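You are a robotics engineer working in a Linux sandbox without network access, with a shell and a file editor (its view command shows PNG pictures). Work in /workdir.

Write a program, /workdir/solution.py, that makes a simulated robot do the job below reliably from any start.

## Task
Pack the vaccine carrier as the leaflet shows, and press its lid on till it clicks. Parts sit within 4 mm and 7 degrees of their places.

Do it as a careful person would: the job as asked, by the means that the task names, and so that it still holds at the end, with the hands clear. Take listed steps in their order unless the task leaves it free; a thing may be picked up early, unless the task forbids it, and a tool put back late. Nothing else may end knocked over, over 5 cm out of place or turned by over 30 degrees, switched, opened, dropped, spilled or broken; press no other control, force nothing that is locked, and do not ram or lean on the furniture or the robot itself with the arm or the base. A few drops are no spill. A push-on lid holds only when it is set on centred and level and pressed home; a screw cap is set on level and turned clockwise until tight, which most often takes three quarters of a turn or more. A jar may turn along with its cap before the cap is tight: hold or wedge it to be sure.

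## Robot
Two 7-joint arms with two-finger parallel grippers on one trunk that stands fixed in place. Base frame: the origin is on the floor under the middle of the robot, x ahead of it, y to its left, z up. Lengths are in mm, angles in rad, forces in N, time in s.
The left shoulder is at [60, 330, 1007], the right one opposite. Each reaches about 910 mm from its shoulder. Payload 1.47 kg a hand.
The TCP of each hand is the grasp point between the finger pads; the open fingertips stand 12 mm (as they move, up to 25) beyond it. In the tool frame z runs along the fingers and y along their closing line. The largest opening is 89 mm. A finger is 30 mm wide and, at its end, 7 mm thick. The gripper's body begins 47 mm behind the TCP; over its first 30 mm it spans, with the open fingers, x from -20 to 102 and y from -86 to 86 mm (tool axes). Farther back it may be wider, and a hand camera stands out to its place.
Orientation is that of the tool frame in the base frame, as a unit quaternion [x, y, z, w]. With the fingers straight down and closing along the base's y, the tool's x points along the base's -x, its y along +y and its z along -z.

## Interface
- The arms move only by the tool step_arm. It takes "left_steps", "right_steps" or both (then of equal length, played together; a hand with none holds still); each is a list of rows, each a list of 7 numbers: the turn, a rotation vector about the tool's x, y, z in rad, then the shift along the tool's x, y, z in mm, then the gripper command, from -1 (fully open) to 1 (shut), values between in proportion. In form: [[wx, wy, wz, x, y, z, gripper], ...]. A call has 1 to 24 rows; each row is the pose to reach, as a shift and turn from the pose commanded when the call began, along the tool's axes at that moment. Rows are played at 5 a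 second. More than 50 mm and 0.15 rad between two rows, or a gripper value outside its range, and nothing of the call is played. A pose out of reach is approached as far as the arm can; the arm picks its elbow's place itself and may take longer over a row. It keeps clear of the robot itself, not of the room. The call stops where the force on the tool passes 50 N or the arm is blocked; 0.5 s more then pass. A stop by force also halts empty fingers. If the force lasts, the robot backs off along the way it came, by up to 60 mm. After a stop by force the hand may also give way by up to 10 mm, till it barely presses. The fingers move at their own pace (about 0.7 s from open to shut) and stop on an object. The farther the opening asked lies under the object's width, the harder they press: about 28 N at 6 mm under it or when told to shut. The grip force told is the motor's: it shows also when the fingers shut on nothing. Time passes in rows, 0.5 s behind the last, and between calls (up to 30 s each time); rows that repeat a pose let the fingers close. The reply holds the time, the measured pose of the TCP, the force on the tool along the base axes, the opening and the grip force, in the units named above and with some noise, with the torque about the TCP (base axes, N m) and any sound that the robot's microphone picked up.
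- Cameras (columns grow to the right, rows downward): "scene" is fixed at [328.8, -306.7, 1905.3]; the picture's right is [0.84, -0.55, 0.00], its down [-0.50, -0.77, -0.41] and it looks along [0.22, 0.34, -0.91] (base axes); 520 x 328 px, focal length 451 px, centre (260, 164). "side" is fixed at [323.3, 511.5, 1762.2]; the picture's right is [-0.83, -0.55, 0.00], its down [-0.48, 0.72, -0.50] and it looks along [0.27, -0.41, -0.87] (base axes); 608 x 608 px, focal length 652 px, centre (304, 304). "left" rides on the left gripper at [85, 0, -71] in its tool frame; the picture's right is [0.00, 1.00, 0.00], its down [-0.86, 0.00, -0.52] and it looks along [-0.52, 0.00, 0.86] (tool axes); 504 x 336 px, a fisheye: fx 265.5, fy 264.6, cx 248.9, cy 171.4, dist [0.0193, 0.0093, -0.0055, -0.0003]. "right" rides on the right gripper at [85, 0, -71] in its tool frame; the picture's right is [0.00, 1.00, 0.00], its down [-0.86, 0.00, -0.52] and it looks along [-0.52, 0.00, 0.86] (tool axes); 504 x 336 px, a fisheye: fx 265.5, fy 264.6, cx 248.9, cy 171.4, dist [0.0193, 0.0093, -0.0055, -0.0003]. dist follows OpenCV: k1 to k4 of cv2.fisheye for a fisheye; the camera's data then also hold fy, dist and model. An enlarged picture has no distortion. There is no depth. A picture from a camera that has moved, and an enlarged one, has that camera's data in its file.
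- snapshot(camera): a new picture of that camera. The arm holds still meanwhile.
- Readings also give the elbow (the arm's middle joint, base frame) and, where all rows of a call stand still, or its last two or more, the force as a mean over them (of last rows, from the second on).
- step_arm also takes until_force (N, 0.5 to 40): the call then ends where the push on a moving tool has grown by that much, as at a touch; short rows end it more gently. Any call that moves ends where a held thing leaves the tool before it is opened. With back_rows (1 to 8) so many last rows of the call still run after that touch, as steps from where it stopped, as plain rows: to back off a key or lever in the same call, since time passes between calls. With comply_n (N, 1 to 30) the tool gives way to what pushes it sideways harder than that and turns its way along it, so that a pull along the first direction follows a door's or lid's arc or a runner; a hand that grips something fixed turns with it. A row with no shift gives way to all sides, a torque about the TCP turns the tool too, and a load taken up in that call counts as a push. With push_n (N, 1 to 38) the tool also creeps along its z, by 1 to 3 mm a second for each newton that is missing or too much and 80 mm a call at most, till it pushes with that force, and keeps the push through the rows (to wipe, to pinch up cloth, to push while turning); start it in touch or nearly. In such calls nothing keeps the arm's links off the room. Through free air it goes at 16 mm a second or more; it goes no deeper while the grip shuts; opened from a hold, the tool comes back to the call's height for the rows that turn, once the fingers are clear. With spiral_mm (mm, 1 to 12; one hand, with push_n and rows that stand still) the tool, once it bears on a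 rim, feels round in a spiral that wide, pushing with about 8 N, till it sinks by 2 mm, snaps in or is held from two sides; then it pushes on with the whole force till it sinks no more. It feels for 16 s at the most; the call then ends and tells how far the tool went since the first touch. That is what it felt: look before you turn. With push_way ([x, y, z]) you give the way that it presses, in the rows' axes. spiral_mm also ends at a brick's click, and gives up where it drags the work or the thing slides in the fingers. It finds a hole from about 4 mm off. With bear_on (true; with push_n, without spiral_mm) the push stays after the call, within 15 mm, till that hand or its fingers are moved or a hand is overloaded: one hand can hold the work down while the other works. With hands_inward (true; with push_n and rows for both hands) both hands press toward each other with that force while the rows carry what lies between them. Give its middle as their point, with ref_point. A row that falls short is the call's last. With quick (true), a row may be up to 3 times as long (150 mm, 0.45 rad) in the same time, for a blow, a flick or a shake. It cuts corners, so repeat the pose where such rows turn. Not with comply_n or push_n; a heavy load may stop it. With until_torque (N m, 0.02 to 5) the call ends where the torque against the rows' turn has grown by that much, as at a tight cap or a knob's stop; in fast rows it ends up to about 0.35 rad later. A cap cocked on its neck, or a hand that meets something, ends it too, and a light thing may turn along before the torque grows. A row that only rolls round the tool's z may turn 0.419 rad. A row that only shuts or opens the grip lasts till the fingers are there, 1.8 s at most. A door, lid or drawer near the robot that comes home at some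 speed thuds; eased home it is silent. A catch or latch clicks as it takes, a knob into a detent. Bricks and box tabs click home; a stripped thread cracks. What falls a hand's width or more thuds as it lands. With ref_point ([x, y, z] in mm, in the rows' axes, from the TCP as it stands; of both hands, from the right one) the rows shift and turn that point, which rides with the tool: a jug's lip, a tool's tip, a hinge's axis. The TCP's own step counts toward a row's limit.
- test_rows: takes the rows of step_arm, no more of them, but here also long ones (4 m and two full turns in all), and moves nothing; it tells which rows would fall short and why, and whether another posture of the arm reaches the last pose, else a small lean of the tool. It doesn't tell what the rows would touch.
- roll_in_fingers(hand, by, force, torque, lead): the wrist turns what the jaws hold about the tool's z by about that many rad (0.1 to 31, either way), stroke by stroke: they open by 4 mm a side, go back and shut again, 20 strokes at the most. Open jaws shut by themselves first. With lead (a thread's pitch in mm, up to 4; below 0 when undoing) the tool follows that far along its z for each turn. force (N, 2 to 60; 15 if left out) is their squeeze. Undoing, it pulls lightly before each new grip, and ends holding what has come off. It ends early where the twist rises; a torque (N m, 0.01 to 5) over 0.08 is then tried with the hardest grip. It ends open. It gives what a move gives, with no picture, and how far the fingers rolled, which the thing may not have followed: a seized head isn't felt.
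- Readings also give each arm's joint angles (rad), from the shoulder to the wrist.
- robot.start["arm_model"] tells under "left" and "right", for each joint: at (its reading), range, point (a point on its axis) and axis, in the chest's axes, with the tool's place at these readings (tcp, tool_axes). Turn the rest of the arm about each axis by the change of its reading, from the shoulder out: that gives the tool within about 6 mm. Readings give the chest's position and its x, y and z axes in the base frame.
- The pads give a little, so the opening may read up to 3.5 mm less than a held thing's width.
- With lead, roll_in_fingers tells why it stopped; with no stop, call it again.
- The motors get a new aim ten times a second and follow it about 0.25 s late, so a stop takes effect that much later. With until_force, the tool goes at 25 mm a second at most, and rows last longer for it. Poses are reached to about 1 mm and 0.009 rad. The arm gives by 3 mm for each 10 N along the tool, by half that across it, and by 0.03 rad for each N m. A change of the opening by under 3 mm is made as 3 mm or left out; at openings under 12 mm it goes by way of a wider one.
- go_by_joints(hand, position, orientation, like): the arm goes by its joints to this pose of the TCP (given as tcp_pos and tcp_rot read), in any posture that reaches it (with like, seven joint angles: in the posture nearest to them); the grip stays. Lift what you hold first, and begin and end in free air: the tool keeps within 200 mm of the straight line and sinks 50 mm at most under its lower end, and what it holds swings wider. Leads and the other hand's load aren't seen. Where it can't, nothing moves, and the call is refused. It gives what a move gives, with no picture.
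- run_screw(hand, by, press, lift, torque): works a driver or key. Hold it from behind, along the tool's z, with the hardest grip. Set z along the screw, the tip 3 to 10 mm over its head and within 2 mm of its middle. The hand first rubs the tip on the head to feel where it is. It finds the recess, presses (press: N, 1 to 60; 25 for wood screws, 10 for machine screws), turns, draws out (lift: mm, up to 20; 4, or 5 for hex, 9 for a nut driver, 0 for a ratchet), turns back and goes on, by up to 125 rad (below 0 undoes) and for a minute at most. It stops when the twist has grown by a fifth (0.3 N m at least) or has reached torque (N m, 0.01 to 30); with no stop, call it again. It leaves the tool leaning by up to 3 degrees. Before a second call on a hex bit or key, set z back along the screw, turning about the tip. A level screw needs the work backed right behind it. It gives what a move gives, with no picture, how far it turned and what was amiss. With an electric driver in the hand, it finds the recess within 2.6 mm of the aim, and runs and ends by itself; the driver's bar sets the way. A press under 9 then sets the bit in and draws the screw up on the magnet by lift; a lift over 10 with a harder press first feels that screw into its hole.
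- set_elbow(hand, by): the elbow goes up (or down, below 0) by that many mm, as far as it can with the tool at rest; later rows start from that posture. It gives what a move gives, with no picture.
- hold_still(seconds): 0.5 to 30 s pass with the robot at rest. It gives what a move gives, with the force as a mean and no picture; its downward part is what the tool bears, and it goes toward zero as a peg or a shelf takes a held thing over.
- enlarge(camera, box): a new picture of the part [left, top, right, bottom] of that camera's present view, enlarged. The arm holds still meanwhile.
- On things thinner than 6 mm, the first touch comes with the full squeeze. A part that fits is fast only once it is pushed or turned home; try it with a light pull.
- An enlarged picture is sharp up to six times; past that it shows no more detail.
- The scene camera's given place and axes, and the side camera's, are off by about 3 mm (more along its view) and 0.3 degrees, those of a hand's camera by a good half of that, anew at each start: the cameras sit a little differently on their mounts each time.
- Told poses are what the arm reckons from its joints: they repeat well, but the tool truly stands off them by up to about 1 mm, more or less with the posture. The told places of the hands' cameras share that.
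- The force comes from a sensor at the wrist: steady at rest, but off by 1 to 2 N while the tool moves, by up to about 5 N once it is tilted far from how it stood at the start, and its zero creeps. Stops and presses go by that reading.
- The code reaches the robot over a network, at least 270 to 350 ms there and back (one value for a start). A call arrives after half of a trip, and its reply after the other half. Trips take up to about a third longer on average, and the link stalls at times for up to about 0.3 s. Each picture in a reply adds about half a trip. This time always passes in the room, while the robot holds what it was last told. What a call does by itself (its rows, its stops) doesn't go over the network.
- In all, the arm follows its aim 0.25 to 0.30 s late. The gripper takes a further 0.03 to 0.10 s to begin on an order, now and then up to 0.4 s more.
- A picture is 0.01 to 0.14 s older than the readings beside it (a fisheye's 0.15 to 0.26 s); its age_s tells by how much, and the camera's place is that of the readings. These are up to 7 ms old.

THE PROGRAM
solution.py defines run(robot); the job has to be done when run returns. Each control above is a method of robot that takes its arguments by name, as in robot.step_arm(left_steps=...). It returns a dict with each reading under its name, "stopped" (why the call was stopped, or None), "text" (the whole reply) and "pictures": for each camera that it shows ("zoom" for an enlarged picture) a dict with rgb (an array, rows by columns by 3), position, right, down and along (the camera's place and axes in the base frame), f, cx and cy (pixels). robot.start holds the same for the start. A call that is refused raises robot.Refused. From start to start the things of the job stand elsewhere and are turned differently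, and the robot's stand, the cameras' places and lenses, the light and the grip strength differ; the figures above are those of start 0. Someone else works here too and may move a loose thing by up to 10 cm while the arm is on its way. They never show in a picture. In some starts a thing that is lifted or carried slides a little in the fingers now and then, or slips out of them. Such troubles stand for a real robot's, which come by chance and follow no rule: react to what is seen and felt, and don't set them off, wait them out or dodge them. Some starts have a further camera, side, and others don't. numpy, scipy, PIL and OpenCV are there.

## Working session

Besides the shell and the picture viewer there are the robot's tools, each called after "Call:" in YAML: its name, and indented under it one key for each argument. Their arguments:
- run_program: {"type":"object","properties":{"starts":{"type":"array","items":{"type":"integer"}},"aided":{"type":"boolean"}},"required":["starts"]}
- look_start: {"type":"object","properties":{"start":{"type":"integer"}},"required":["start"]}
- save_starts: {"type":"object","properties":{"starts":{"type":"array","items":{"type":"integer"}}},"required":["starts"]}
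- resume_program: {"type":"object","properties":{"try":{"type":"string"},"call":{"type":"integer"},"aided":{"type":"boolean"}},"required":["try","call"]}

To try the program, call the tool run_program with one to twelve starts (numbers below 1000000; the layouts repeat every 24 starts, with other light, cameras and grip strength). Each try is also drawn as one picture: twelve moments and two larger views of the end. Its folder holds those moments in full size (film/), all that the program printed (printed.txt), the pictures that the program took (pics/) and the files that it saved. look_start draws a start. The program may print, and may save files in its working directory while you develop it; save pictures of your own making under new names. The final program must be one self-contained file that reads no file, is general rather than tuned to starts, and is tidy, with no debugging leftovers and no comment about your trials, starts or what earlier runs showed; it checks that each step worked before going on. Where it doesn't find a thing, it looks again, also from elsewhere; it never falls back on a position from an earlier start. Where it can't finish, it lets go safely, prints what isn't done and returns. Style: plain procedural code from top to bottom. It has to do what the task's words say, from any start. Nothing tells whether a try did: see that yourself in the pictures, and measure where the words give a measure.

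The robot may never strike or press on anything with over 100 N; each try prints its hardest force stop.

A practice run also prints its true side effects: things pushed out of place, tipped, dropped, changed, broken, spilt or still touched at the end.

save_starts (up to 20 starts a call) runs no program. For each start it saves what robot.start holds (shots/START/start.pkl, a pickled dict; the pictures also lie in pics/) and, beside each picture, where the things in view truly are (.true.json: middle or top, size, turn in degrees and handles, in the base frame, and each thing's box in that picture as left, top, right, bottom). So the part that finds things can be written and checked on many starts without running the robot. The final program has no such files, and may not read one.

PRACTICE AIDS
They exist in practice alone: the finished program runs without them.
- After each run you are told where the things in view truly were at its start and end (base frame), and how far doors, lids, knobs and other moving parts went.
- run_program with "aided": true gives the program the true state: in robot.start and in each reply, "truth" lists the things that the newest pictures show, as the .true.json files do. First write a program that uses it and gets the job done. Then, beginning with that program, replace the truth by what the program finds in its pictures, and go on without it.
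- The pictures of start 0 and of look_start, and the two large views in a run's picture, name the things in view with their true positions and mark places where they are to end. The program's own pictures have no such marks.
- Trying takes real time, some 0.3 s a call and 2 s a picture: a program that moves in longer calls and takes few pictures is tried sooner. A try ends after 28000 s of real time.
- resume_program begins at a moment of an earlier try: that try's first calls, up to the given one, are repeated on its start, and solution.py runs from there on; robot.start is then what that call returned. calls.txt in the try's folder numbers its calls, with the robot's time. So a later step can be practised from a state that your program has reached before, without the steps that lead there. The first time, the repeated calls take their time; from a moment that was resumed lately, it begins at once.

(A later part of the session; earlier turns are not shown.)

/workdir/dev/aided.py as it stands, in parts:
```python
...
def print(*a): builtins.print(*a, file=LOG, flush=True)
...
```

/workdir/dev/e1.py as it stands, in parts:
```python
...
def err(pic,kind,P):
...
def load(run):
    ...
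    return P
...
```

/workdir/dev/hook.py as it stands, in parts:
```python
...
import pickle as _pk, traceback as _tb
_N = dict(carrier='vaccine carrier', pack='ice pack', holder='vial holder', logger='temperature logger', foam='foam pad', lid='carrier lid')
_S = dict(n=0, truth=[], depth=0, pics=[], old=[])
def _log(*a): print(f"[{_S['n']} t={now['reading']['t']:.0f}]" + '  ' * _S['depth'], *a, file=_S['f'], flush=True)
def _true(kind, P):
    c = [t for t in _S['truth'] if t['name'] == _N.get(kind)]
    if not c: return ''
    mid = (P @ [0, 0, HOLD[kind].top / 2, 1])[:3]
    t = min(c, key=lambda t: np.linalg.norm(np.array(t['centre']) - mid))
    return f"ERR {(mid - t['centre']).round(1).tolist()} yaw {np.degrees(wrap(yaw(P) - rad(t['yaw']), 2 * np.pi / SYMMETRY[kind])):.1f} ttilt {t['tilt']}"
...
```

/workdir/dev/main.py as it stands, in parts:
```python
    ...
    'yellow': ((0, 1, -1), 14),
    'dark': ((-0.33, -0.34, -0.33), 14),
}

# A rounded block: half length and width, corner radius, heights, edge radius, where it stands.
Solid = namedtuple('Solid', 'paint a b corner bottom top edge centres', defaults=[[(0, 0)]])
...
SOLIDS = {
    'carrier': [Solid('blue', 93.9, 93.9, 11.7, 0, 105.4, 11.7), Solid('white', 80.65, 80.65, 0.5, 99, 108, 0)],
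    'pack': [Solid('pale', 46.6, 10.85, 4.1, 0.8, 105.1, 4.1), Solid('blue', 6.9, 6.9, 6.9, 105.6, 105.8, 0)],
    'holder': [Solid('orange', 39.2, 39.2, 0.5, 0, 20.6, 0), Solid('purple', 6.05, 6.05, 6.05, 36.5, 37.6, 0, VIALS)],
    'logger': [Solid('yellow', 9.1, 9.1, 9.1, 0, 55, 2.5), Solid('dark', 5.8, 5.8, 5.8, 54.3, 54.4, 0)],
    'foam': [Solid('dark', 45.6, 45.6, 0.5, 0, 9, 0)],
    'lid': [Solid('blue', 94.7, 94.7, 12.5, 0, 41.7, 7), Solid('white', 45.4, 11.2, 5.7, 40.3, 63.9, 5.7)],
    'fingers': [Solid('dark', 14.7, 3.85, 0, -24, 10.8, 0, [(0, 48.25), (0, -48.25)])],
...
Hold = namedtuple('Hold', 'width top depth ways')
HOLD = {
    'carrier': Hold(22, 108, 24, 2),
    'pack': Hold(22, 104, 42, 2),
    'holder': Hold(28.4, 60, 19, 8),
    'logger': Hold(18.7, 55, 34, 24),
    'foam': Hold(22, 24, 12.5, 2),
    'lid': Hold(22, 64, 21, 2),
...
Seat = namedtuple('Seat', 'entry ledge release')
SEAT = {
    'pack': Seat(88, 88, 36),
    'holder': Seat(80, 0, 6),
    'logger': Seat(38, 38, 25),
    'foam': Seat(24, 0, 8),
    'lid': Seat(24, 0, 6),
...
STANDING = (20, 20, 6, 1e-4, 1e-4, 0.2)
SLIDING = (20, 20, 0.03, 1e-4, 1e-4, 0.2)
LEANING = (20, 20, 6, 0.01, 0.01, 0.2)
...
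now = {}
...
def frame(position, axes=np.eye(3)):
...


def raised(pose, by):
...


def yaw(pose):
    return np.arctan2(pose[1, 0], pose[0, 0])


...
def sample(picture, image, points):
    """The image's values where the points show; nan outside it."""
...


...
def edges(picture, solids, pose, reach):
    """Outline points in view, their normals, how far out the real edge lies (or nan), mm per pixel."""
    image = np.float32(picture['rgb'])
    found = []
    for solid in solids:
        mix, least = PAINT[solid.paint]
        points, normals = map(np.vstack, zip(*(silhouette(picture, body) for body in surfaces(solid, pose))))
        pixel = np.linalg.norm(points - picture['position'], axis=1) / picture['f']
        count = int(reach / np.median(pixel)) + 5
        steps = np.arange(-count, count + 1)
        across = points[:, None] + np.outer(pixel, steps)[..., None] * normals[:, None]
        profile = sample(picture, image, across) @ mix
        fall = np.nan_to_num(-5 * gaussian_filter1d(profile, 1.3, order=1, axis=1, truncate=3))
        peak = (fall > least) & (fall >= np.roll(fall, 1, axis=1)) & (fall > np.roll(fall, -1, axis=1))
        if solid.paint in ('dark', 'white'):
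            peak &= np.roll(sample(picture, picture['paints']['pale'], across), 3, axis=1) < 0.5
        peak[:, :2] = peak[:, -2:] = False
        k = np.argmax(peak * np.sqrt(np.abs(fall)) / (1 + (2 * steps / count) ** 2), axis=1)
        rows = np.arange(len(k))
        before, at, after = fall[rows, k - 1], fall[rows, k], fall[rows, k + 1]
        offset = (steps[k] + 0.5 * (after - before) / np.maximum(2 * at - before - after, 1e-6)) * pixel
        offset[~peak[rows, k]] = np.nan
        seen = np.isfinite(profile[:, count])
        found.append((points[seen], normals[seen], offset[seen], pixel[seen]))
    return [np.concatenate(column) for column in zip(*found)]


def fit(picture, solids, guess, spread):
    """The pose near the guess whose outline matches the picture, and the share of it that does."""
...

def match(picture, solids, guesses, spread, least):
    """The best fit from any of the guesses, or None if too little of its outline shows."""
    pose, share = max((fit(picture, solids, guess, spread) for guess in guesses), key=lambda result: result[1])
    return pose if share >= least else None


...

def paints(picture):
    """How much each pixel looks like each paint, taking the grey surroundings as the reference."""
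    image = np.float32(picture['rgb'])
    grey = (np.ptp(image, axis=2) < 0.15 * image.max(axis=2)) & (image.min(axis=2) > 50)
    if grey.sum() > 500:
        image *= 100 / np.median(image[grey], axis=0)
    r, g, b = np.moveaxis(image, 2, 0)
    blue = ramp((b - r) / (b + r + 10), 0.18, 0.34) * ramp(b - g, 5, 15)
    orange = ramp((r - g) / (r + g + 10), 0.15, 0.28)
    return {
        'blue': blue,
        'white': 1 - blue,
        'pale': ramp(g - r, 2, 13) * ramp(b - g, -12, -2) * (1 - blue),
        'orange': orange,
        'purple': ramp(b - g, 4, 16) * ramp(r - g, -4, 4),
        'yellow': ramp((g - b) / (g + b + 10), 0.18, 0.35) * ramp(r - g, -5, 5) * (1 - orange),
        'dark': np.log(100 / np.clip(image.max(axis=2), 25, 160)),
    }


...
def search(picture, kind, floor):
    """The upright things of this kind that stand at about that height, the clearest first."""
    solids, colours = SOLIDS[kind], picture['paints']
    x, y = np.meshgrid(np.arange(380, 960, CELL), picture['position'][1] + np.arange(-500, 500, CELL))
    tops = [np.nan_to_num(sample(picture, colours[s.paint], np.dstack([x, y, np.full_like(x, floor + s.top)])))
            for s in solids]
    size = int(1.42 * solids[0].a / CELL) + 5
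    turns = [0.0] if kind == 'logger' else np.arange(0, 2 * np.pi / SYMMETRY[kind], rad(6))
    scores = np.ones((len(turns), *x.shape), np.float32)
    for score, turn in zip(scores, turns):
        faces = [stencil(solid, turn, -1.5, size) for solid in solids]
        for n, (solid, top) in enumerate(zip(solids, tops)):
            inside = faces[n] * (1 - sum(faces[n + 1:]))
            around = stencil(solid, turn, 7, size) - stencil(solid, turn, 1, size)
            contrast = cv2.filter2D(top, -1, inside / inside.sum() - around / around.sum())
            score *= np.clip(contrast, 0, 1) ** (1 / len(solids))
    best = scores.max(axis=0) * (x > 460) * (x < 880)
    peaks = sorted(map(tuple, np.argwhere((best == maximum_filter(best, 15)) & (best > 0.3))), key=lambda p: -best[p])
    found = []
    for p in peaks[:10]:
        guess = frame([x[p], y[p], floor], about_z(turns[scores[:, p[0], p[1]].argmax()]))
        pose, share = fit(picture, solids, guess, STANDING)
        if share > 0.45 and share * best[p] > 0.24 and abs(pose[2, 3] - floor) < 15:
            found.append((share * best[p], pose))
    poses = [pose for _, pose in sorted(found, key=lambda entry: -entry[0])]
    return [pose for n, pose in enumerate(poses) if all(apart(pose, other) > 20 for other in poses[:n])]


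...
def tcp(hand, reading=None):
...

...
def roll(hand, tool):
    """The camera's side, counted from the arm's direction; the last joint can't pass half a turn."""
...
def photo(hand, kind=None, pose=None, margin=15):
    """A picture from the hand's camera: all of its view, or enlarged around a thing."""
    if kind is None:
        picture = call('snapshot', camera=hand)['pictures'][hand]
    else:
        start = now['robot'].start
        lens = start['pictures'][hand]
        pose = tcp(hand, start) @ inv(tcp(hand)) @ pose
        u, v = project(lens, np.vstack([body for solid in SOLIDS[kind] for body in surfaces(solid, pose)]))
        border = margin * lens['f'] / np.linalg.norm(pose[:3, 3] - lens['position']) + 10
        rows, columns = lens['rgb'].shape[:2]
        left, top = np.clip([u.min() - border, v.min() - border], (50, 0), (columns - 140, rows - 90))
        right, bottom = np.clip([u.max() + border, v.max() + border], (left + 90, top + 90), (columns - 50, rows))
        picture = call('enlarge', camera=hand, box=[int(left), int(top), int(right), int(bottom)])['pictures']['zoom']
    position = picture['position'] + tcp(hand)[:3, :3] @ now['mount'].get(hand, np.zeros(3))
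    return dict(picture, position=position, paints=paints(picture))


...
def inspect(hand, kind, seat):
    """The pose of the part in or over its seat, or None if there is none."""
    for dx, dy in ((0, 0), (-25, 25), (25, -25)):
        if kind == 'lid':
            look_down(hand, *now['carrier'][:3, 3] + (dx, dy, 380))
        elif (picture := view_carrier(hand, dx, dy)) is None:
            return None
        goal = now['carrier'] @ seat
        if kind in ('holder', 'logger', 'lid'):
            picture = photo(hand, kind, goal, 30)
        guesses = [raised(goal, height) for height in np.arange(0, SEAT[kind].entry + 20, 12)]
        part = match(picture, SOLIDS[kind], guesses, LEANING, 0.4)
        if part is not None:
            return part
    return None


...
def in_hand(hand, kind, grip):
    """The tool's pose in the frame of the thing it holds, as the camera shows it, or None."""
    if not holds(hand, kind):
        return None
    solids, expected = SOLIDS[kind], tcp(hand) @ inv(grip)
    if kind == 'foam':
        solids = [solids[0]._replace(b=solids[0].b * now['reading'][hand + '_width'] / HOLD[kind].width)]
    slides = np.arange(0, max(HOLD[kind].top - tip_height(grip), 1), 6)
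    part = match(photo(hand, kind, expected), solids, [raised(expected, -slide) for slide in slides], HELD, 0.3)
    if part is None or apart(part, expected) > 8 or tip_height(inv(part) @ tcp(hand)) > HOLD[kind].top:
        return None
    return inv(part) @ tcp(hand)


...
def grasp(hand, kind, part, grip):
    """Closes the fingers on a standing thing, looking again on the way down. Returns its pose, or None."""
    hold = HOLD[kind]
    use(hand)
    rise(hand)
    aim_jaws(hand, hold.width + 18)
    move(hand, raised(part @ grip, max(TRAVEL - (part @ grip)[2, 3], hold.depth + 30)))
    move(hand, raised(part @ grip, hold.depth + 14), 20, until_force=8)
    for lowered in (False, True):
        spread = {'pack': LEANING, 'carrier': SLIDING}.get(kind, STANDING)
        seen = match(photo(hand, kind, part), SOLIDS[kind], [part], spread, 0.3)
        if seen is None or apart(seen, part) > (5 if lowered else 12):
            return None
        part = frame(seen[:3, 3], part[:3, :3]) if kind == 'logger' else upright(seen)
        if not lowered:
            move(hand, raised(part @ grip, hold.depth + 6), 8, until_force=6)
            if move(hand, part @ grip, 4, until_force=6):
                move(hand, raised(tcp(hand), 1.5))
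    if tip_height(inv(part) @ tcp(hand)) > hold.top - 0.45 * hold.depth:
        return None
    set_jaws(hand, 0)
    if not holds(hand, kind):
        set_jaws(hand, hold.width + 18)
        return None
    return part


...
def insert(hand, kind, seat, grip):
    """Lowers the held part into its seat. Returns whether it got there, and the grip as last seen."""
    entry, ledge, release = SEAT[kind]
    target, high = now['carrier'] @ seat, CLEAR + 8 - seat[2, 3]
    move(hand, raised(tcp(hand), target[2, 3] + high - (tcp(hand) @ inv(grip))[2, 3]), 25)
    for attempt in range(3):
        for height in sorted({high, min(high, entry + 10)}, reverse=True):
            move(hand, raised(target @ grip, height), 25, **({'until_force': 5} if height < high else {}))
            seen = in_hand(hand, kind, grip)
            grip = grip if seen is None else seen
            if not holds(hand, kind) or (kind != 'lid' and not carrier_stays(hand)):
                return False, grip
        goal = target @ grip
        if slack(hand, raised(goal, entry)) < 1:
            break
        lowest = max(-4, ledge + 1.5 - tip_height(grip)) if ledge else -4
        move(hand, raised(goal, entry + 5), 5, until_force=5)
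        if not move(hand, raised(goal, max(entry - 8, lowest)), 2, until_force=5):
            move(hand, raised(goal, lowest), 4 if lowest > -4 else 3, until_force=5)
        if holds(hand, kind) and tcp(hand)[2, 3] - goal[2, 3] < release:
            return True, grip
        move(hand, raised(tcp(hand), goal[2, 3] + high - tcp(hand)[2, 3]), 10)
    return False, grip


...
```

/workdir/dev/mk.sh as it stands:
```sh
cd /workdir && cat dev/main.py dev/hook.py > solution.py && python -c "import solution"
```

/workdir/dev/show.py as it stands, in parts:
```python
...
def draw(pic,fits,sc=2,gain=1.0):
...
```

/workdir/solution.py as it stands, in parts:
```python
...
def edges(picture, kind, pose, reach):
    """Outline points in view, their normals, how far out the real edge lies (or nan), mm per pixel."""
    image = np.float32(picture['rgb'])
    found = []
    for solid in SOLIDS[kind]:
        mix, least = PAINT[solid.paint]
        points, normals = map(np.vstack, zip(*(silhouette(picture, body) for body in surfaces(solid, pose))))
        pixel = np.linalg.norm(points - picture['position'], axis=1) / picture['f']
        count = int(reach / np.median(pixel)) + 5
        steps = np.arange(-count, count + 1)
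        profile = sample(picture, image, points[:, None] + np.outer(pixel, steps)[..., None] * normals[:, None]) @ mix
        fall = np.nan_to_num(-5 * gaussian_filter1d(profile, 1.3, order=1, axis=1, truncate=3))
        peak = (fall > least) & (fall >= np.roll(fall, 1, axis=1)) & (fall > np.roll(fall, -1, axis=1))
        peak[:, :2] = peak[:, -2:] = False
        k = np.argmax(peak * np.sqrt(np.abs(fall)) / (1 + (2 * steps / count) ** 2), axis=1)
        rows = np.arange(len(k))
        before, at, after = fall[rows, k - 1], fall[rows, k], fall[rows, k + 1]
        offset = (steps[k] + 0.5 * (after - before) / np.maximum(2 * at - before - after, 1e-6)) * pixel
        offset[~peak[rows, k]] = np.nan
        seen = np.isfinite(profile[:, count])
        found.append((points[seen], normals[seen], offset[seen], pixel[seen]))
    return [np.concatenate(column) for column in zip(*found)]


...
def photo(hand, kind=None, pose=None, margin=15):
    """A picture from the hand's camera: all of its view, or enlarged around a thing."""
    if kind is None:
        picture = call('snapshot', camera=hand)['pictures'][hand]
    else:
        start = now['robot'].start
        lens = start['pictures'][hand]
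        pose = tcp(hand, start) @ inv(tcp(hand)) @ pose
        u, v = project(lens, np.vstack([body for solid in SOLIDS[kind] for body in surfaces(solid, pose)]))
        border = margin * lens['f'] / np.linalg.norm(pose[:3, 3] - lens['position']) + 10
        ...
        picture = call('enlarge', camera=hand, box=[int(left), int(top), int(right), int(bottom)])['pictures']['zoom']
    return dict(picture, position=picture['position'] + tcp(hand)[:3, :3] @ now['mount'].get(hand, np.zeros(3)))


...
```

```bash
cd /workdir && cat > dev/e6.py <<'E'
from e1 import *
from show import draw
from tile import tile
P={p['n']:p for p in load('009_start1')}
p=P[247]; f=[f for f in p['fits'] if f['kind']=='foam'][0]
for g in f['guesses']:
    Q,q=fit(p,SOLIDS['foam'],g,f['spread']); print(g[2,3],err(p,'foam',Q),q)
Q,q=fit(p,SOLIDS['foam'],f['guesses'][0],f['spread'])
a=draw(p,[(SOLIDS['foam'],Q)],3,2.2)[360:1200,330:1170]
b=cv2.resize(np.uint8(np.dstack([p['paints']['pale']]*3)*255),None,fx=3,fy=3)[360:1200,330:1170]
cv2.imwrite('/workdir/pics/t.png',np.hstack([a,b]))
print(p['rgb'][260,140:165].tolist()); print(p['rgb'][150:180,250].tolist()); print(p['rgb'][260,330:368].tolist());print(p['rgb'][350:375,250].tolist())
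E
cd dev && python e6.py
```

```text
839.7757597270837 [ 2.6 -2.  14.  -0.6] 0.8454106280193237
851.7757597270837 [ 2.6 -2.  14.2 -0.6] 0.8405797101449275
863.7757597270837 [ 2.6 -2.  14.6 -0.7] 0.8454106280193237
875.7757597270837 [ 2.5 -2.  14.9 -0.7] 0.8269230769230769
[[123, 150, 160], [110, 135, 146], [98, 120, 131], [88, 109, 119], [79, 98, 107], [69, 87, 95], [64, 79, 88], [62, 76, 83], [53, 64, 70], [34, 41, 45], [26, 30, 32], [28, 31, 32], [32, 34, 36], [42, 45, 47], [51, 54, 56], [55, 59, 59], [56, 60, 61], [58, 61, 62], [59, 62, 64], [61, 64, 66], [62, 65, 67], [63, 66, 68], [63, 67, 67], [61, 65, 66], [62, 66, 66]]
[[108, 129, 134], [99, 118, 123], [92, 108, 111], [89, 104, 106], [86, 100, 101], [83, 94, 97], [77, 88, 90], [70, 80, 82], [68, 76, 78], [63, 70, 71], [52, 58, 58], [43, 46, 46], [34, 36, 35], [33, 36, 35], [38, 41, 42], [43, 48, 48], [42, 48, 47], [39, 45, 45], [38, 43, 42], [38, 42, 42], [40, 43, 44], [43, 46, 47], [50, 54, 54], [55, 58, 59], [54, 56, 58], [55, 58, 59], [57, 60, 60], [58, 60, 61], [57, 60, 61], [58, 61, 62]]
[[59, 61, 62], [58, 60, 61], [59, 61, 61], [58, 59, 60], [60, 62, 62], [68, 70, 68], [72, 74, 70], [80, 81, 77], [98, 100, 95], [105, 108, 102], [94, 98, 93], [87, 91, 88], [69, 73, 72], [45, 49, 51], [43, 49, 51], [64, 71, 73], [73, 81, 81], [74, 82, 83], [77, 86, 85], [79, 88, 86], [80, 88, 88], [81, 91, 90], [83, 94, 93], [89, 99, 98], [92, 103, 103], [91, 102, 103], [90, 103, 105], [96, 112, 113], [109, 126, 128], [128, 148, 151], [145, 166, 170], [155, 178, 182], [161, 185, 189], [164, 190, 195], [163, 190, 195], [163, 188, 194], [160, 185, 192], [154, 179, 185]]
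[[42, 45, 46], [40, 44, 44], [41, 44, 45], [41, 44, 44], [40, 43, 43], [39, 42, 42], [39, 41, 42], [39, 43, 44], [46, 53, 54], [54, 64, 66], [60, 72, 74], [68, 80, 84], [76, 90, 94], [80, 96, 99], [83, 100, 104], [94, 112, 116], [106, 127, 131], [117, 140, 145], [126, 150, 154], [139, 163, 167], [150, 174, 178], [155, 179, 184], [154, 178, 183], [144, 168, 173], [134, 156, 165]]
```

View /workdir/pics/t.png

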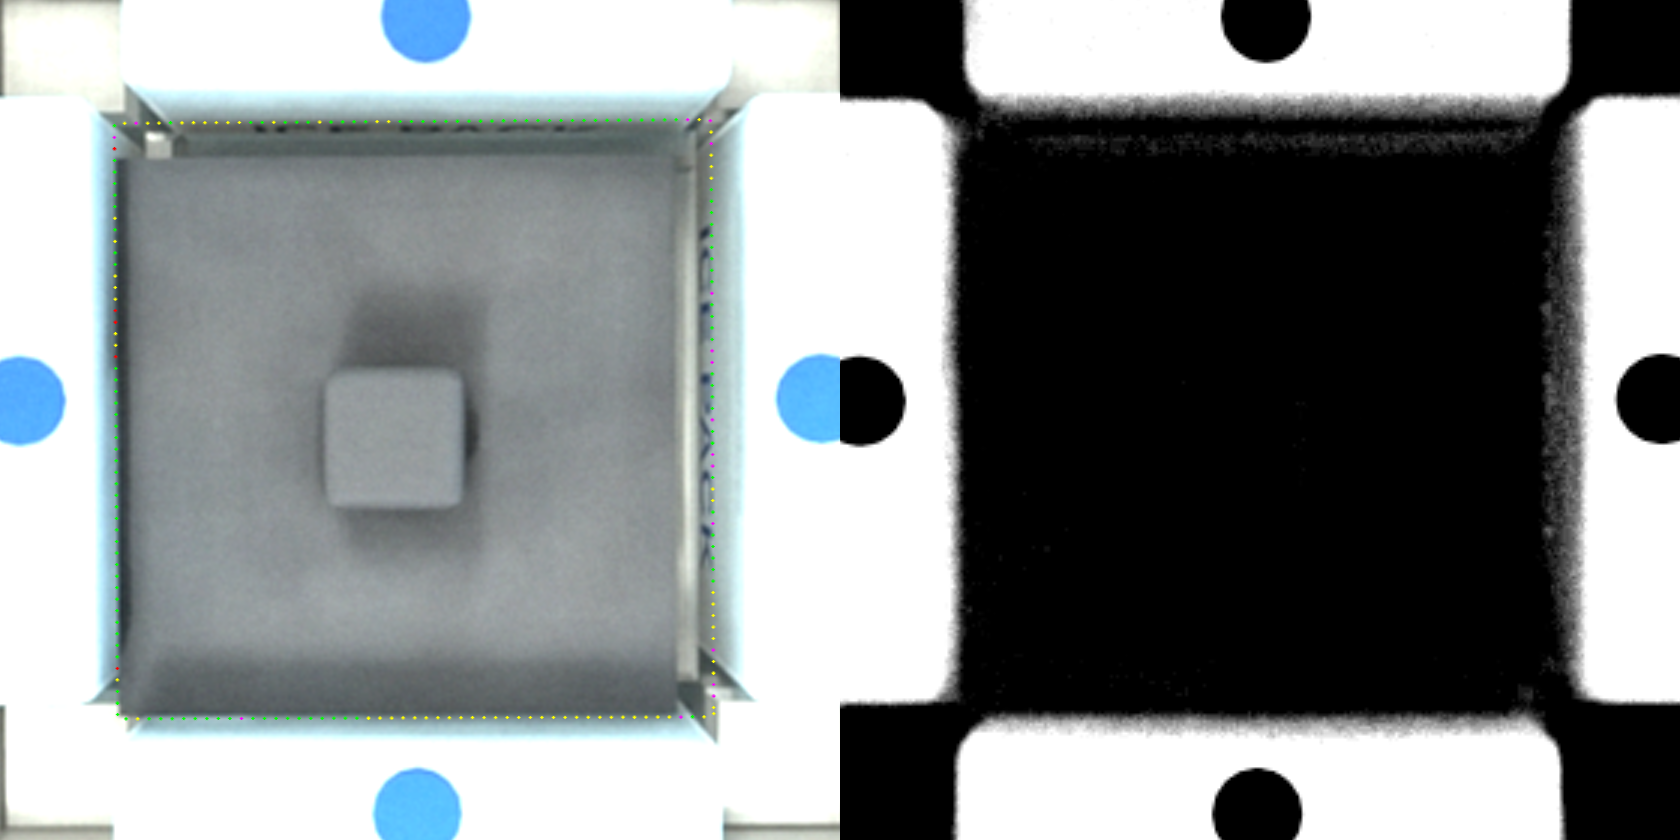

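```bash
cd /workdir && python - <<'E'
s=open('dev/main.py').read()
def rep(a,b):
    global s
    assert s.count(a)==1,(a,s.count(a))
    s=s.replace(a,b)
rep('''        across = points[:, None] + np.outer(pixel, steps)[..., None] * normals[:, None]
        profile = sample(picture, image, across) @ mix
''','''        profile = sample(picture, image, points[:, None] + np.outer(pixel, steps)[..., None] * normals[:, None]) @ mix
''')
rep('''        if solid.paint in ('dark', 'white'):
            peak &= np.roll(sample(picture, picture['paints']['pale'], across), 3, axis=1) < 0.5
''','')
rep("picture['paints']","paints(picture)")
rep("""    position = picture['position'] + tcp(hand)[:3, :3] @ now['mount'].get(hand, np.zeros(3))
    return dict(picture, position=position, paints=paints(picture))""","""    return dict(picture, position=picture['position'] + tcp(hand)[:3, :3] @ now['mount'].get(hand, np.zeros(3)))""")
rep("""    'dark': ((-0.33, -0.34, -0.33), 14),
""","""    'dark': ((-0.33, -0.34, -0.33), 14),
    'light': ((0.33, 0.34, 0.33), 3),
""")
rep("""    'lid': [Solid('blue', 94.7""","""    'knob': [Solid('light', 10.8, 10.8, 2, 23, 23.5, 0)],
    'lid': [Solid('blue', 94.7""")
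open('dev/main.py','w').write(s)
E
cat > dev/e6.py <<'E'
from e1 import *
from show import draw
import main
P={p['n']:p for p in load('009_start1')}
for n in (247,215,172,141):
    p=P[n]; C=[f for f in p['fits'] if f['kind']=='carrier'][0]['pose']
    Q,q=fit(p,SOLIDS['knob'],raised(C,100),SLIDING); print(n,err(p,'foam',Q),q)
    if n==247: print(np.nanmean(edges(p,SOLIDS['knob'],Q,2)[2]))
p=P[218]
_f=main.fit
def f2(pic,s,g,sp):
    r=_f(pic,s,g,sp); print('guess',err(p,'foam',g),'fit',err(p,'foam',r[0]),r[1]); return r
main.fit=f2
r=main.search(p,'foam',744)
a=draw(p,[(SOLIDS['foam'],r[0])],8,1.2)[1200:2100,1900:2800]
cv2.imwrite('/workdir/pics/t.png',a)
E
cd dev && python e6.py
```

```text
247 [-0.   1.3 -0.2 -1.3] 0.5882352941176471
-0.5387467366130978
215 [ -12.7 -233.9   95.7   -2.5] 0.32653061224489793
172 [ -12.3 -235.2   95.5   -1.5] 0.39215686274509803
141 [ -19.6 -235.6   95.6   -0.6] 0.32
guess [-82.  241.4   0.  -38. ] fit [-8.340e+01  2.414e+02 -1.000e-01 -3.780e+01] 0.3333333333333333
guess [ -72.  -118.6    0.    16. ] fit [ -73.5 -119.4   -0.6   17. ] 0.26262626262626265
guess [-8.   1.4  0.   4. ] fit [-10.4   0.5  -1.2  -0.2] 0.7241379310344828
guess [ -24.  -330.6    0.     4. ] fit [ -26.4 -328.7    0.    -1. ] 0.5205479452054794
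guess [ -66.  -332.6    0.     4. ] fit [ -64.2 -342.5    0.7   -1.3] 0.4647887323943662
guess [ 56.  505.4   0.    4. ] fit [ 61.5 517.2   1.1  -1.7] 0.4888888888888889
```

View /workdir/pics/t.png

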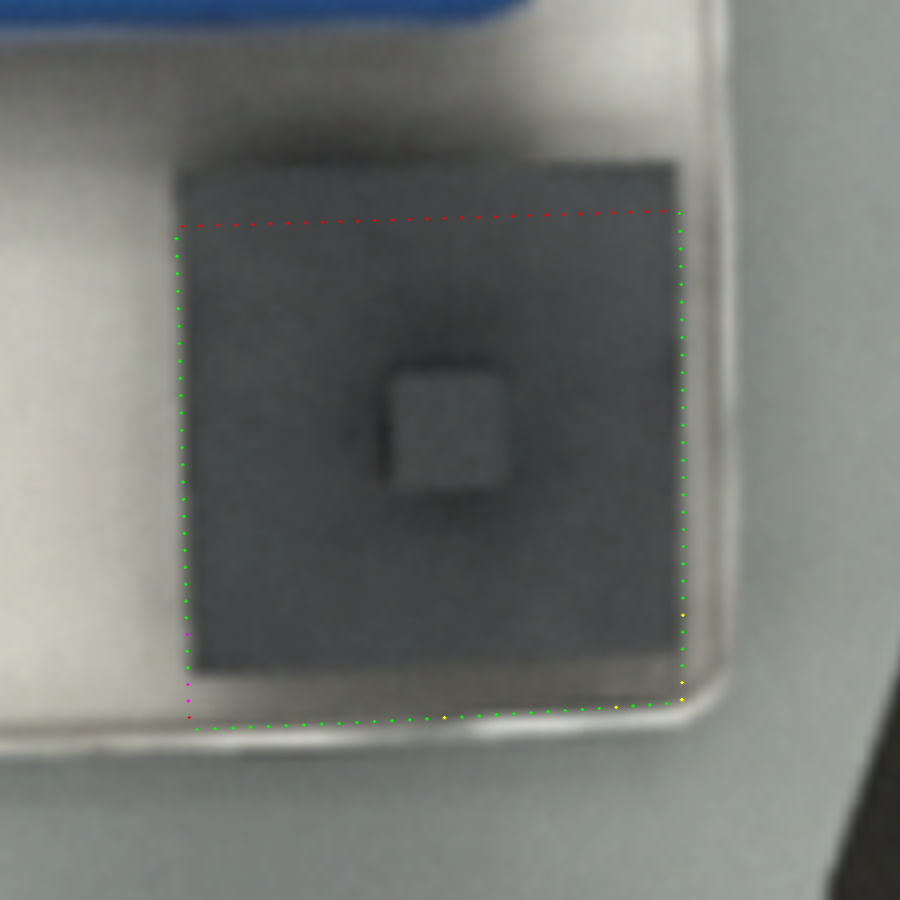

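```bash
cd /workdir && python - <<'E'
s=open('dev/main.py').read()
def rep(a,b):
    global s
    assert s.count(a)==1,(a,s.count(a))
    s=s.replace(a,b)
rep("Solid('light', 10.8, 10.8, 2, 23, 23.5, 0)","Solid('light', 10.3, 10.3, 2, 23, 23.5, 0)")
rep('''def yaw(pose):''','''def around(pose, by):
    return [pose @ frame([x, y, 0]) for x, y in ((0, 0), (by, 0), (-by, 0), (0, by), (0, -by))]


def yaw(pose):''')
rep('''def match(picture, solids, guesses, spread, least):
    """The best fit from any of the guesses, or None if too little of its outline shows."""
    pose, share = max((fit(picture, solids, guess, spread) for guess in guesses), key=lambda result: result[1])
''','''def best_fit(picture, solids, guesses, spread):
    return max((fit(picture, solids, guess, spread) for guess in guesses), key=lambda result: result[1])


def match(picture, solids, guesses, spread, least):
    """The best fit from any of the guesses, or None if too little of its outline shows."""
    pose, share = best_fit(picture, solids, guesses, spread)
''')
rep("pose, share = fit(picture, solids, guess, STANDING)","pose, share = best_fit(picture, solids, around(guess, 7), STANDING)")
rep("SOLIDS[kind], [part], spread, 0.3)","SOLIDS[kind], around(part, 7), spread, 0.3)")
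rep("""        if kind in ('holder', 'logger', 'lid'):
            picture = photo(hand, kind, goal, 30)
        guesses = [raised(goal, height) for height in np.arange(0, SEAT[kind].entry + 20, 12)]
        part = match(picture, SOLIDS[kind], guesses, LEANING, 0.4)
""","""        if kind == 'foam':
            part = match(photo(hand, 'knob', goal, 30), SOLIDS['knob'], around(goal, 6), SLIDING, 0.55)
        else:
            guesses = [raised(goal, height) for height in np.arange(0, SEAT[kind].entry + 20, 12)]
            part = match(picture if kind == 'pack' else photo(hand, kind, goal, 30), SOLIDS[kind], guesses, LEANING, 0.4)
""")
rep("""            seen = in_hand(hand, kind, grip)
            grip = grip if""","""            seen = None if kind == 'foam' else in_hand(hand, kind, grip)
            grip = grip if""")
rep("Seat(24, 0, 8)","Seat(24, 0, 10)")
rep("/ HOLD[kind].width)]","/ HOLD[kind].width)]")
rep("'foam': Hold(22, 24, 12.5, 2)","'foam': Hold(21.7, 24, 12.5, 2)")
open('dev/main.py','w').write(s)
h=open('dev/hook.py').read()
h=h.replace("foam='foam pad',","foam='foam pad', knob='foam pad',").replace("def _true(kind, P):\n","def _true(kind, P):\n    kind = 'foam' if kind == 'knob' else kind\n")
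open('dev/hook.py','w').write(h)
E
cd dev && python e6.py && cd .. && sh dev/mk.sh
```

```text
247 [-0.3  0.9 -0.2 -1. ] 0.9791666666666666
0.01709181968440671
215 [ -14.  -235.4   95.7   -2.1] 0.3829787234042553
172 [-1.220e+01 -2.355e+02  9.550e+01 -1.000e-01] 0.25
141 [ -19.2 -235.6   95.6   -0.8] 0.3404255319148936Traceback (most recent call last):
  File "/workdir/dev/e6.py", line 14, in <module>
    r=main.search(p,'foam',744)
  File "/workdir/dev/main.py", line 309, in search
    pose, share = best_fit(picture, solids, around(guess, 7), STANDING)
                                            ~~~~~~^^^^^^^^^^
TypeError: 'numpy.ndarray' object is not callable
```

Call:
run_program:
  starts: [1,3,0,7]
  aided: true

```text
start 1: the program ran to its end; ended at 584 s after 321 calls; force stops 0; side effects: none; picture: runs/010_start1/film.png
truly, at the start (base frame, mm): vaccine carrier middle [692.0, -8.0, 794.0], turned -88.0 degrees; ice pack middle [614.0, -239.0, 797.0], turned -74.0 degrees; ice pack middle [668.0, -223.0, 797.0], turned -74.0 degrees; ice pack middle [722.0, -208.0, 797.0], turned -74.0 degrees; ice pack middle [775.0, -192.0, 797.0], turned -74.0 degrees; vial holder middle [601.0, 389.0, 774.0], turned -88.0 degrees; temperature logger middle [639.0, 306.0, 771.0], turned -9.0 degrees; foam pad middle [606.0, 231.0, 756.0], turned -88.0 degrees; carrier lid middle [768.0, 315.0, 776.0], turned -88.0 degrees; white kit tray middle [708.0, 313.0, 744.0], turned -88.0 degrees
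truly, at the end (base frame, mm): vaccine carrier middle [593.0, -8.0, 794.0], turned -90.0 degrees; ice pack middle [652.0, -7.0, 812.0], turned 90.0 degrees; ice pack middle [593.0, -69.0, 812.0], turned 0.0 degrees; ice pack middle [594.0, 52.0, 812.0], turned 0.0 degrees; ice pack middle [532.0, -7.0, 812.0], turned 90.0 degrees; vial holder middle [594.0, -7.0, 790.0], turned -90.0 degrees; temperature logger middle [594.0, -7.0, 809.0], turned -40.0 degrees; foam pad middle [589.0, -9.0, 852.0], turned -89.0 degrees; carrier lid middle [768.0, 315.0, 776.0], turned -88.0 degrees; green t-shirt middle [647.0, -463.0, 792.0], its own corners (two of the hem, then the upper outer ends) [[758.0, -438.0, 795.0], [754.0, -514.0, 789.0], [675.0, -530.0, 791.0], [678.0, -401.0, 792.0]], the middle of its top edge [759.0, -461.0, 791.0], 28% lying open; folded green t-shirt middle [666.0, -460.0, 771.0], turned -89.0 degrees; folded green t-shirt middle [665.0, -468.0, 750.0], turned -91.0 degrees; white kit tray middle [708.0, 313.0, 744.0], turned -88.0 degrees; ice pack rack middle [673.0, -223.0, 755.0], turned -74.0 degrees
Not done: foam pad, lid

start 3: the program ran to its end; ended at 502 s after 297 calls; force stops 0; side effects: none; picture: runs/010_start3/film.png
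truly, at the start (base frame, mm): vaccine carrier middle [703.0, -156.0, 794.0], turned -91.0 degrees; ice pack middle [596.0, -349.0, 797.0], turned -84.0 degrees; ice pack middle [651.0, -343.0, 797.0], turned -84.0 degrees; ice pack middle [707.0, -337.0, 797.0], turned -84.0 degrees; ice pack middle [763.0, -332.0, 797.0], turned -84.0 degrees; vial holder middle [577.0, 189.0, 774.0], turned -85.0 degrees; temperature logger middle [605.0, 111.0, 771.0], turned -24.0 degrees; foam pad middle [590.0, 32.0, 756.0], turned -85.0 degrees; carrier lid middle [748.0, 123.0, 776.0], turned -85.0 degrees
truly, at the end (base frame, mm): vaccine carrier middle [592.0, -155.0, 794.0], turned -89.0 degrees; ice pack middle [651.0, -154.0, 812.0], turned 89.0 degrees; ice pack middle [592.0, -213.0, 812.0], turned 1.0 degrees; ice pack middle [593.0, -94.0, 812.0], turned 1.0 degrees; ice pack middle [531.0, -155.0, 812.0], turned 90.0 degrees; vial holder middle [594.0, -157.0, 790.0], turned -89.0 degrees; temperature logger middle [594.0, -156.0, 809.0], turned -53.0 degrees; foam pad middle [589.0, -155.0, 852.0], turned -89.0 degrees; carrier lid middle [748.0, 123.0, 776.0], turned -85.0 degrees; green t-shirt middle [647.0, -613.0, 792.0], its own corners (two of the hem, then the upper outer ends) [[757.0, -588.0, 795.0], [754.0, -664.0, 789.0], [675.0, -680.0, 791.0], [678.0, -551.0, 792.0]], the middle of its top edge [759.0, -611.0, 791.0], 28% lying open; folded green t-shirt middle [666.0, -610.0, 771.0], turned -89.0 degrees; ice pack rack middle [679.0, -340.0, 755.0], turned -84.0 degrees; folded green t-shirt middle [665.0, -619.0, 750.0], turned -91.0 degrees
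Not done: foam pad, lid

start 0: the program ran to its end; ended at 550 s after 308 calls; force stops 0; side effects: none; picture: runs/010_start0/film.png
truly, at the start (base frame, mm): vaccine carrier middle [674.0, 57.0, 794.0], turned -117.0 degrees; ice pack middle [594.0, -188.0, 797.0], turned -89.0 degrees; ice pack middle [650.0, -187.0, 797.0], turned -89.0 degrees; ice pack middle [706.0, -187.0, 797.0], turned -89.0 degrees; ice pack middle [762.0, -186.0, 797.0], turned -89.0 degrees; vial holder middle [596.0, 428.0, 774.0], turned -92.0 degrees; temperature logger middle [593.0, 352.0, 771.0], turned -92.0 degrees; foam pad middle [590.0, 270.0, 756.0], turned -92.0 degrees; carrier lid middle [758.0, 342.0, 776.0], turned -92.0 degrees; green t-shirt middle [647.0, -413.0, 792.0], its own corners (two of the hem, then the upper outer ends) [[757.0, -388.0, 795.0], [754.0, -464.0, 789.0], [675.0, -480.0, 791.0], [678.0, -351.0, 792.0]], the middle of its top edge [759.0, -411.0, 791.0], 28% lying open; white kit tray middle [698.0, 344.0, 744.0], turned -92.0 degrees; folded green t-shirt middle [666.0, -410.0, 771.0], turned -89.0 degrees; folded green t-shirt middle [665.0, -419.0, 750.0], turned -91.0 degrees
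truly, at the end (base frame, mm): vaccine carrier middle [590.0, 56.0, 794.0], turned -90.0 degrees; ice pack middle [652.0, 56.0, 812.0], turned -90.0 degrees; ice pack middle [592.0, -5.0, 812.0], turned -180.0 degrees; ice pack middle [591.0, 118.0, 812.0], turned -180.0 degrees; ice pack middle [530.0, 57.0, 812.0], turned -90.0 degrees; vial holder middle [592.0, 57.0, 790.0], turned -90.0 degrees; temperature logger middle [592.0, 56.0, 809.0], turned -123.0 degrees; foam pad middle [587.0, 59.0, 853.0], turned -90.0 degrees; carrier lid middle [758.0, 342.0, 776.0], turned -92.0 degrees; green t-shirt middle [647.0, -413.0, 792.0], its own corners (two of the hem, then the upper outer ends) [[757.0, -388.0, 795.0], [754.0, -464.0, 789.0], [675.0, -480.0, 791.0], [678.0, -351.0, 792.0]], the middle of its top edge [759.0, -411.0, 791.0], 28% lying open; folded green t-shirt middle [666.0, -410.0, 771.0], turned -89.0 degrees; folded green t-shirt middle [665.0, -419.0, 750.0], turned -91.0 degrees; white kit tray middle [698.0, 344.0, 744.0], turned -92.0 degrees; ice pack rack middle [678.0, -187.0, 755.0], turned -89.0 degrees
Not done: foam pad, lid

start 7: the program ran to its end; ended at 576 s after 294 calls; force stops 0; side effects: none; picture: runs/010_start7/film.png
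truly, at the start (base frame, mm): vaccine carrier middle [661.0, -120.0, 794.0], turned -99.0 degrees; ice pack middle [601.0, -395.0, 797.0], turned -83.0 degrees; ice pack middle [657.0, -389.0, 797.0], turned -83.0 degrees; ice pack middle [712.0, -382.0, 797.0], turned -83.0 degrees; ice pack middle [768.0, -375.0, 797.0], turned -83.0 degrees; vial holder middle [585.0, 227.0, 774.0], turned -89.0 degrees; temperature logger middle [630.0, 146.0, 771.0], turned -123.0 degrees; foam pad middle [588.0, 69.0, 756.0], turned -89.0 degrees; carrier lid middle [752.0, 150.0, 776.0], turned -89.0 degrees; ice pack rack middle [684.0, -385.0, 755.0], turned -83.0 degrees; green t-shirt middle [647.0, -613.0, 792.0], its own corners (two of the hem, then the upper outer ends) [[757.0, -588.0, 795.0], [754.0, -664.0, 789.0], [675.0, -680.0, 791.0], [678.0, -551.0, 792.0]], the middle of its top edge [759.0, -611.0, 791.0], 28% lying open
truly, at the end (base frame, mm): vaccine carrier middle [588.0, -140.0, 794.0], turned -90.0 degrees; ice pack middle [649.0, -139.0, 812.0], turned 90.0 degrees; ice pack middle [588.0, -200.0, 812.0], turned 0.0 degrees; ice pack middle [590.0, -78.0, 812.0], turned 0.0 degrees; ice pack middle [528.0, -140.0, 812.0], turned 91.0 degrees; vial holder middle [589.0, -140.0, 790.0], turned -90.0 degrees; temperature logger middle [589.0, -140.0, 809.0], turned -149.0 degrees; foam pad middle [585.0, -139.0, 852.0], turned -90.0 degrees; carrier lid middle [752.0, 150.0, 776.0], turned -89.0 degrees; green t-shirt middle [647.0, -613.0, 792.0], its own corners (two of the hem, then the upper outer ends) [[757.0, -588.0, 795.0], [754.0, -664.0, 789.0], [675.0, -680.0, 791.0], [678.0, -551.0, 792.0]], the middle of its top edge [759.0, -611.0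, 791.0], 28% lying open; ice pack rack middle [684.0, -385.0, 755.0], turned -83.0 degrees; folded green t-shirt middle [666.0, -610.0, 771.0], turned -89.0 degrees; folded green t-shirt middle [665.0, -619.0, 750.0], turned -91.0 degrees; white kit tray middle [692.0, 149.0, 744.0], turned -89.0 degrees
Not done: foam pad, lid
```

```bash
cd /workdir && sed -i 's/def around(pose, by)/def nearby(pose, by)/; s/around(guess, 7)/nearby(guess, 7)/; s/around(part, 7)/nearby(part, 7)/; s/around(goal, 6)/nearby(goal, 6)/' dev/main.py && (cd dev && python e6.py | tail -8) && sh dev/mk.sh && cat > dev/sum.sh <<'E'
for d in "$@"; do echo "== $d"; grep -E "STOP|MOVED|HEARD|FAIL|None|False|set_down|EXCEPTION|END|plan|Error" /workdir/runs/$d/log.txt | grep -vE "MOVED (ice pack|temperature logger) (2[0-9]|1[5-9]) to" | sed -E 's/stopped in row ([0-9]+) \((left|right) hand\): the force on the tool changed by as much as was asked; the c?/row \1 touch/; s/ +/ /g' | cut -c1-170; done
E
sh dev/sum.sh 010_start0 010_start7 | grep -v plan | grep -v foam
```

```text
guess [ -73.  -333.3    0.     4. ] fit [ -64.  -342.1    1.2   -1.4] 0.4647887323943662
guess [ -66.7 -325.6    0.     4. ] fit [-6.430e+01 -3.293e+02  2.000e-01 -1.000e-01] 0.3888888888888889
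guess [ -65.3 -339.5    0.     4. ] fit [-6.440e+01 -3.429e+02  3.000e-01 -1.300e+00] 0.4647887323943662
guess [ 56.  505.4   0.    4. ] fit [ 61.5 517.2   1.1  -1.7] 0.4888888888888889
guess [ 63.  506.2   0.    4. ] fit [ 61.6 517.2   1.1  -1.7] 0.4888888888888889
guess [ 49.  504.7   0.    4. ] fit [ 61.5 517.3   1.   -1.7] 0.4888888888888889
guess [ 55.3 512.4   0.    4. ] fit [ 6.150e+01  5.179e+02  4.000e-01 -1.700e+00] 0.4888888888888889
guess [ 56.7 498.5   0.    4. ] fit [ 61.6 516.6   1.6  -1.7] 0.5217391304347826
== 010_start0
[146 t=279] MOVED vial holder 30 to [595.0, 429.0, 774.0] -92.0 0
[146 t=279] STOP stopped in row 5 (left hand): the held thing left the tool; the commanded pose is now the [([594.4, 429.5, 949.7], [0.2, 0.3, 0.1])]
[146 t=279] HEARD thud
[146 t=279] < insert False rel [3.3, 373.7, 124.0] yaw -2.1 tilt 0.2
[151 t=286] match inspect holder q 0.00 FAIL [589.8, 56.2, 759.4] yaw -89.9 tilt 0.0 ERR [-5.2, -372.8, 15.4] yaw 2.1 ttilt 0
[155 t=290] match inspect holder q 0.00 FAIL [589.5, 56.4, 759.5] yaw -89.9 tilt 0.0 ERR [-5.5, -372.6, 15.5] yaw 2.1 ttilt 0
[159 t=293] match inspect holder q 0.00 FAIL [590.9, 56.2, 759.2] yaw -89.9 tilt 0.0 ERR [-4.1, -372.8, 15.2] yaw 2.1 ttilt 0
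[159 t=293] < inspect None
[170 t=315] STOP stopped in row 4 (left hand): the held thing left the tool; the commanded pose is now the [([594.4, 429.1, 840.3], [0.1, 0.3, 0.5])]
[170 t=315] in_hand None w 0.0 gf 20.2
[195 t=359] STOP row 2 touch [([591.4, 56.3, 828.4], [0.6, -0.3, 0.8])]
[268 t=462] < inspect False rel [0.4, -0.2, 33.2] yaw 0.1 tilt 0.1
[277 t=476] < grasp None
[283 t=492] STOP row 6 touch [([589.3, -46.2, 880.2], [-0.7, 0.2, 1.4])]
[284 t=492] < grasp None
[290 t=509] STOP row 7 touch [([589.8, -46.2, 872.1], [-0.6, 0.2, 1.7])]
[291 t=509] < grasp None
[297 t=526] STOP row 6 touch [([591.8, -45.8, 880.1], [0.0, 0.0, 0.8])]
[298 t=526] < grasp None
[304 t=542] STOP row 6 touch [([590.1, -46.7, 880.2], [-0.1, 0.2, 0.9])]
[305 t=542] < grasp None
[305 t=542] < fit_part FAILED
[308 t=550] END mounts {'right': [-0.7, 1.6, -0.1], 'left': [0.7, 2.7, -0.5]}
== 010_start7
[8 t=23] MOVED vaccine carrier 95 to [568.0, -140.0, 794.0] -98.0 0
[9 t=23] match grasp carrier q 0.03 FAIL [682.3, -105.8, 741.2] yaw -95.8 tilt 0.0 ERR [114.3, 34.2, 1.2] yaw 2.2 ttilt 0
[9 t=23] < grasp None
[9 t=23] < drag False
[92 t=185] > set_down right pack
[93 t=188] STOP row 4 touch [([713.3, -381.6, 859.8], [0.0, 0.2, -1.8])]
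[96 t=192] < set_down 
[176 t=350] STOP row 2 touch [([588.7, -139.8, 830.4], [-0.2, -0.3, 0.2])]
[244 t=463] < inspect False rel [0.5, -0.1, 28.2] yaw 0.2 tilt 0.0
[253 t=478] < grasp None
[263 t=503] STOP row 9 touch [([574.4, -279.2, 812.1], [-1.0, -0.7, 0.5])]
[264 t=503] < grasp None
[272 t=525] STOP row 7 touch [([586.3, -247.6, 864.3], [-0.3, -1.3, 1.8])]
[273 t=525] < grasp None
[281 t=547] STOP row 7 touch [([586.2, -247.4, 864.1], [-0.2, -1.4, 1.4])]
[282 t=547] < grasp None
[291 t=570] < grasp None
[291 t=570] < fit_part FAILED
[294 t=576] END mounts {'right': [-0.5, 0.7, 0.5], 'left': [2.4, 0.4, 0.2]}
```

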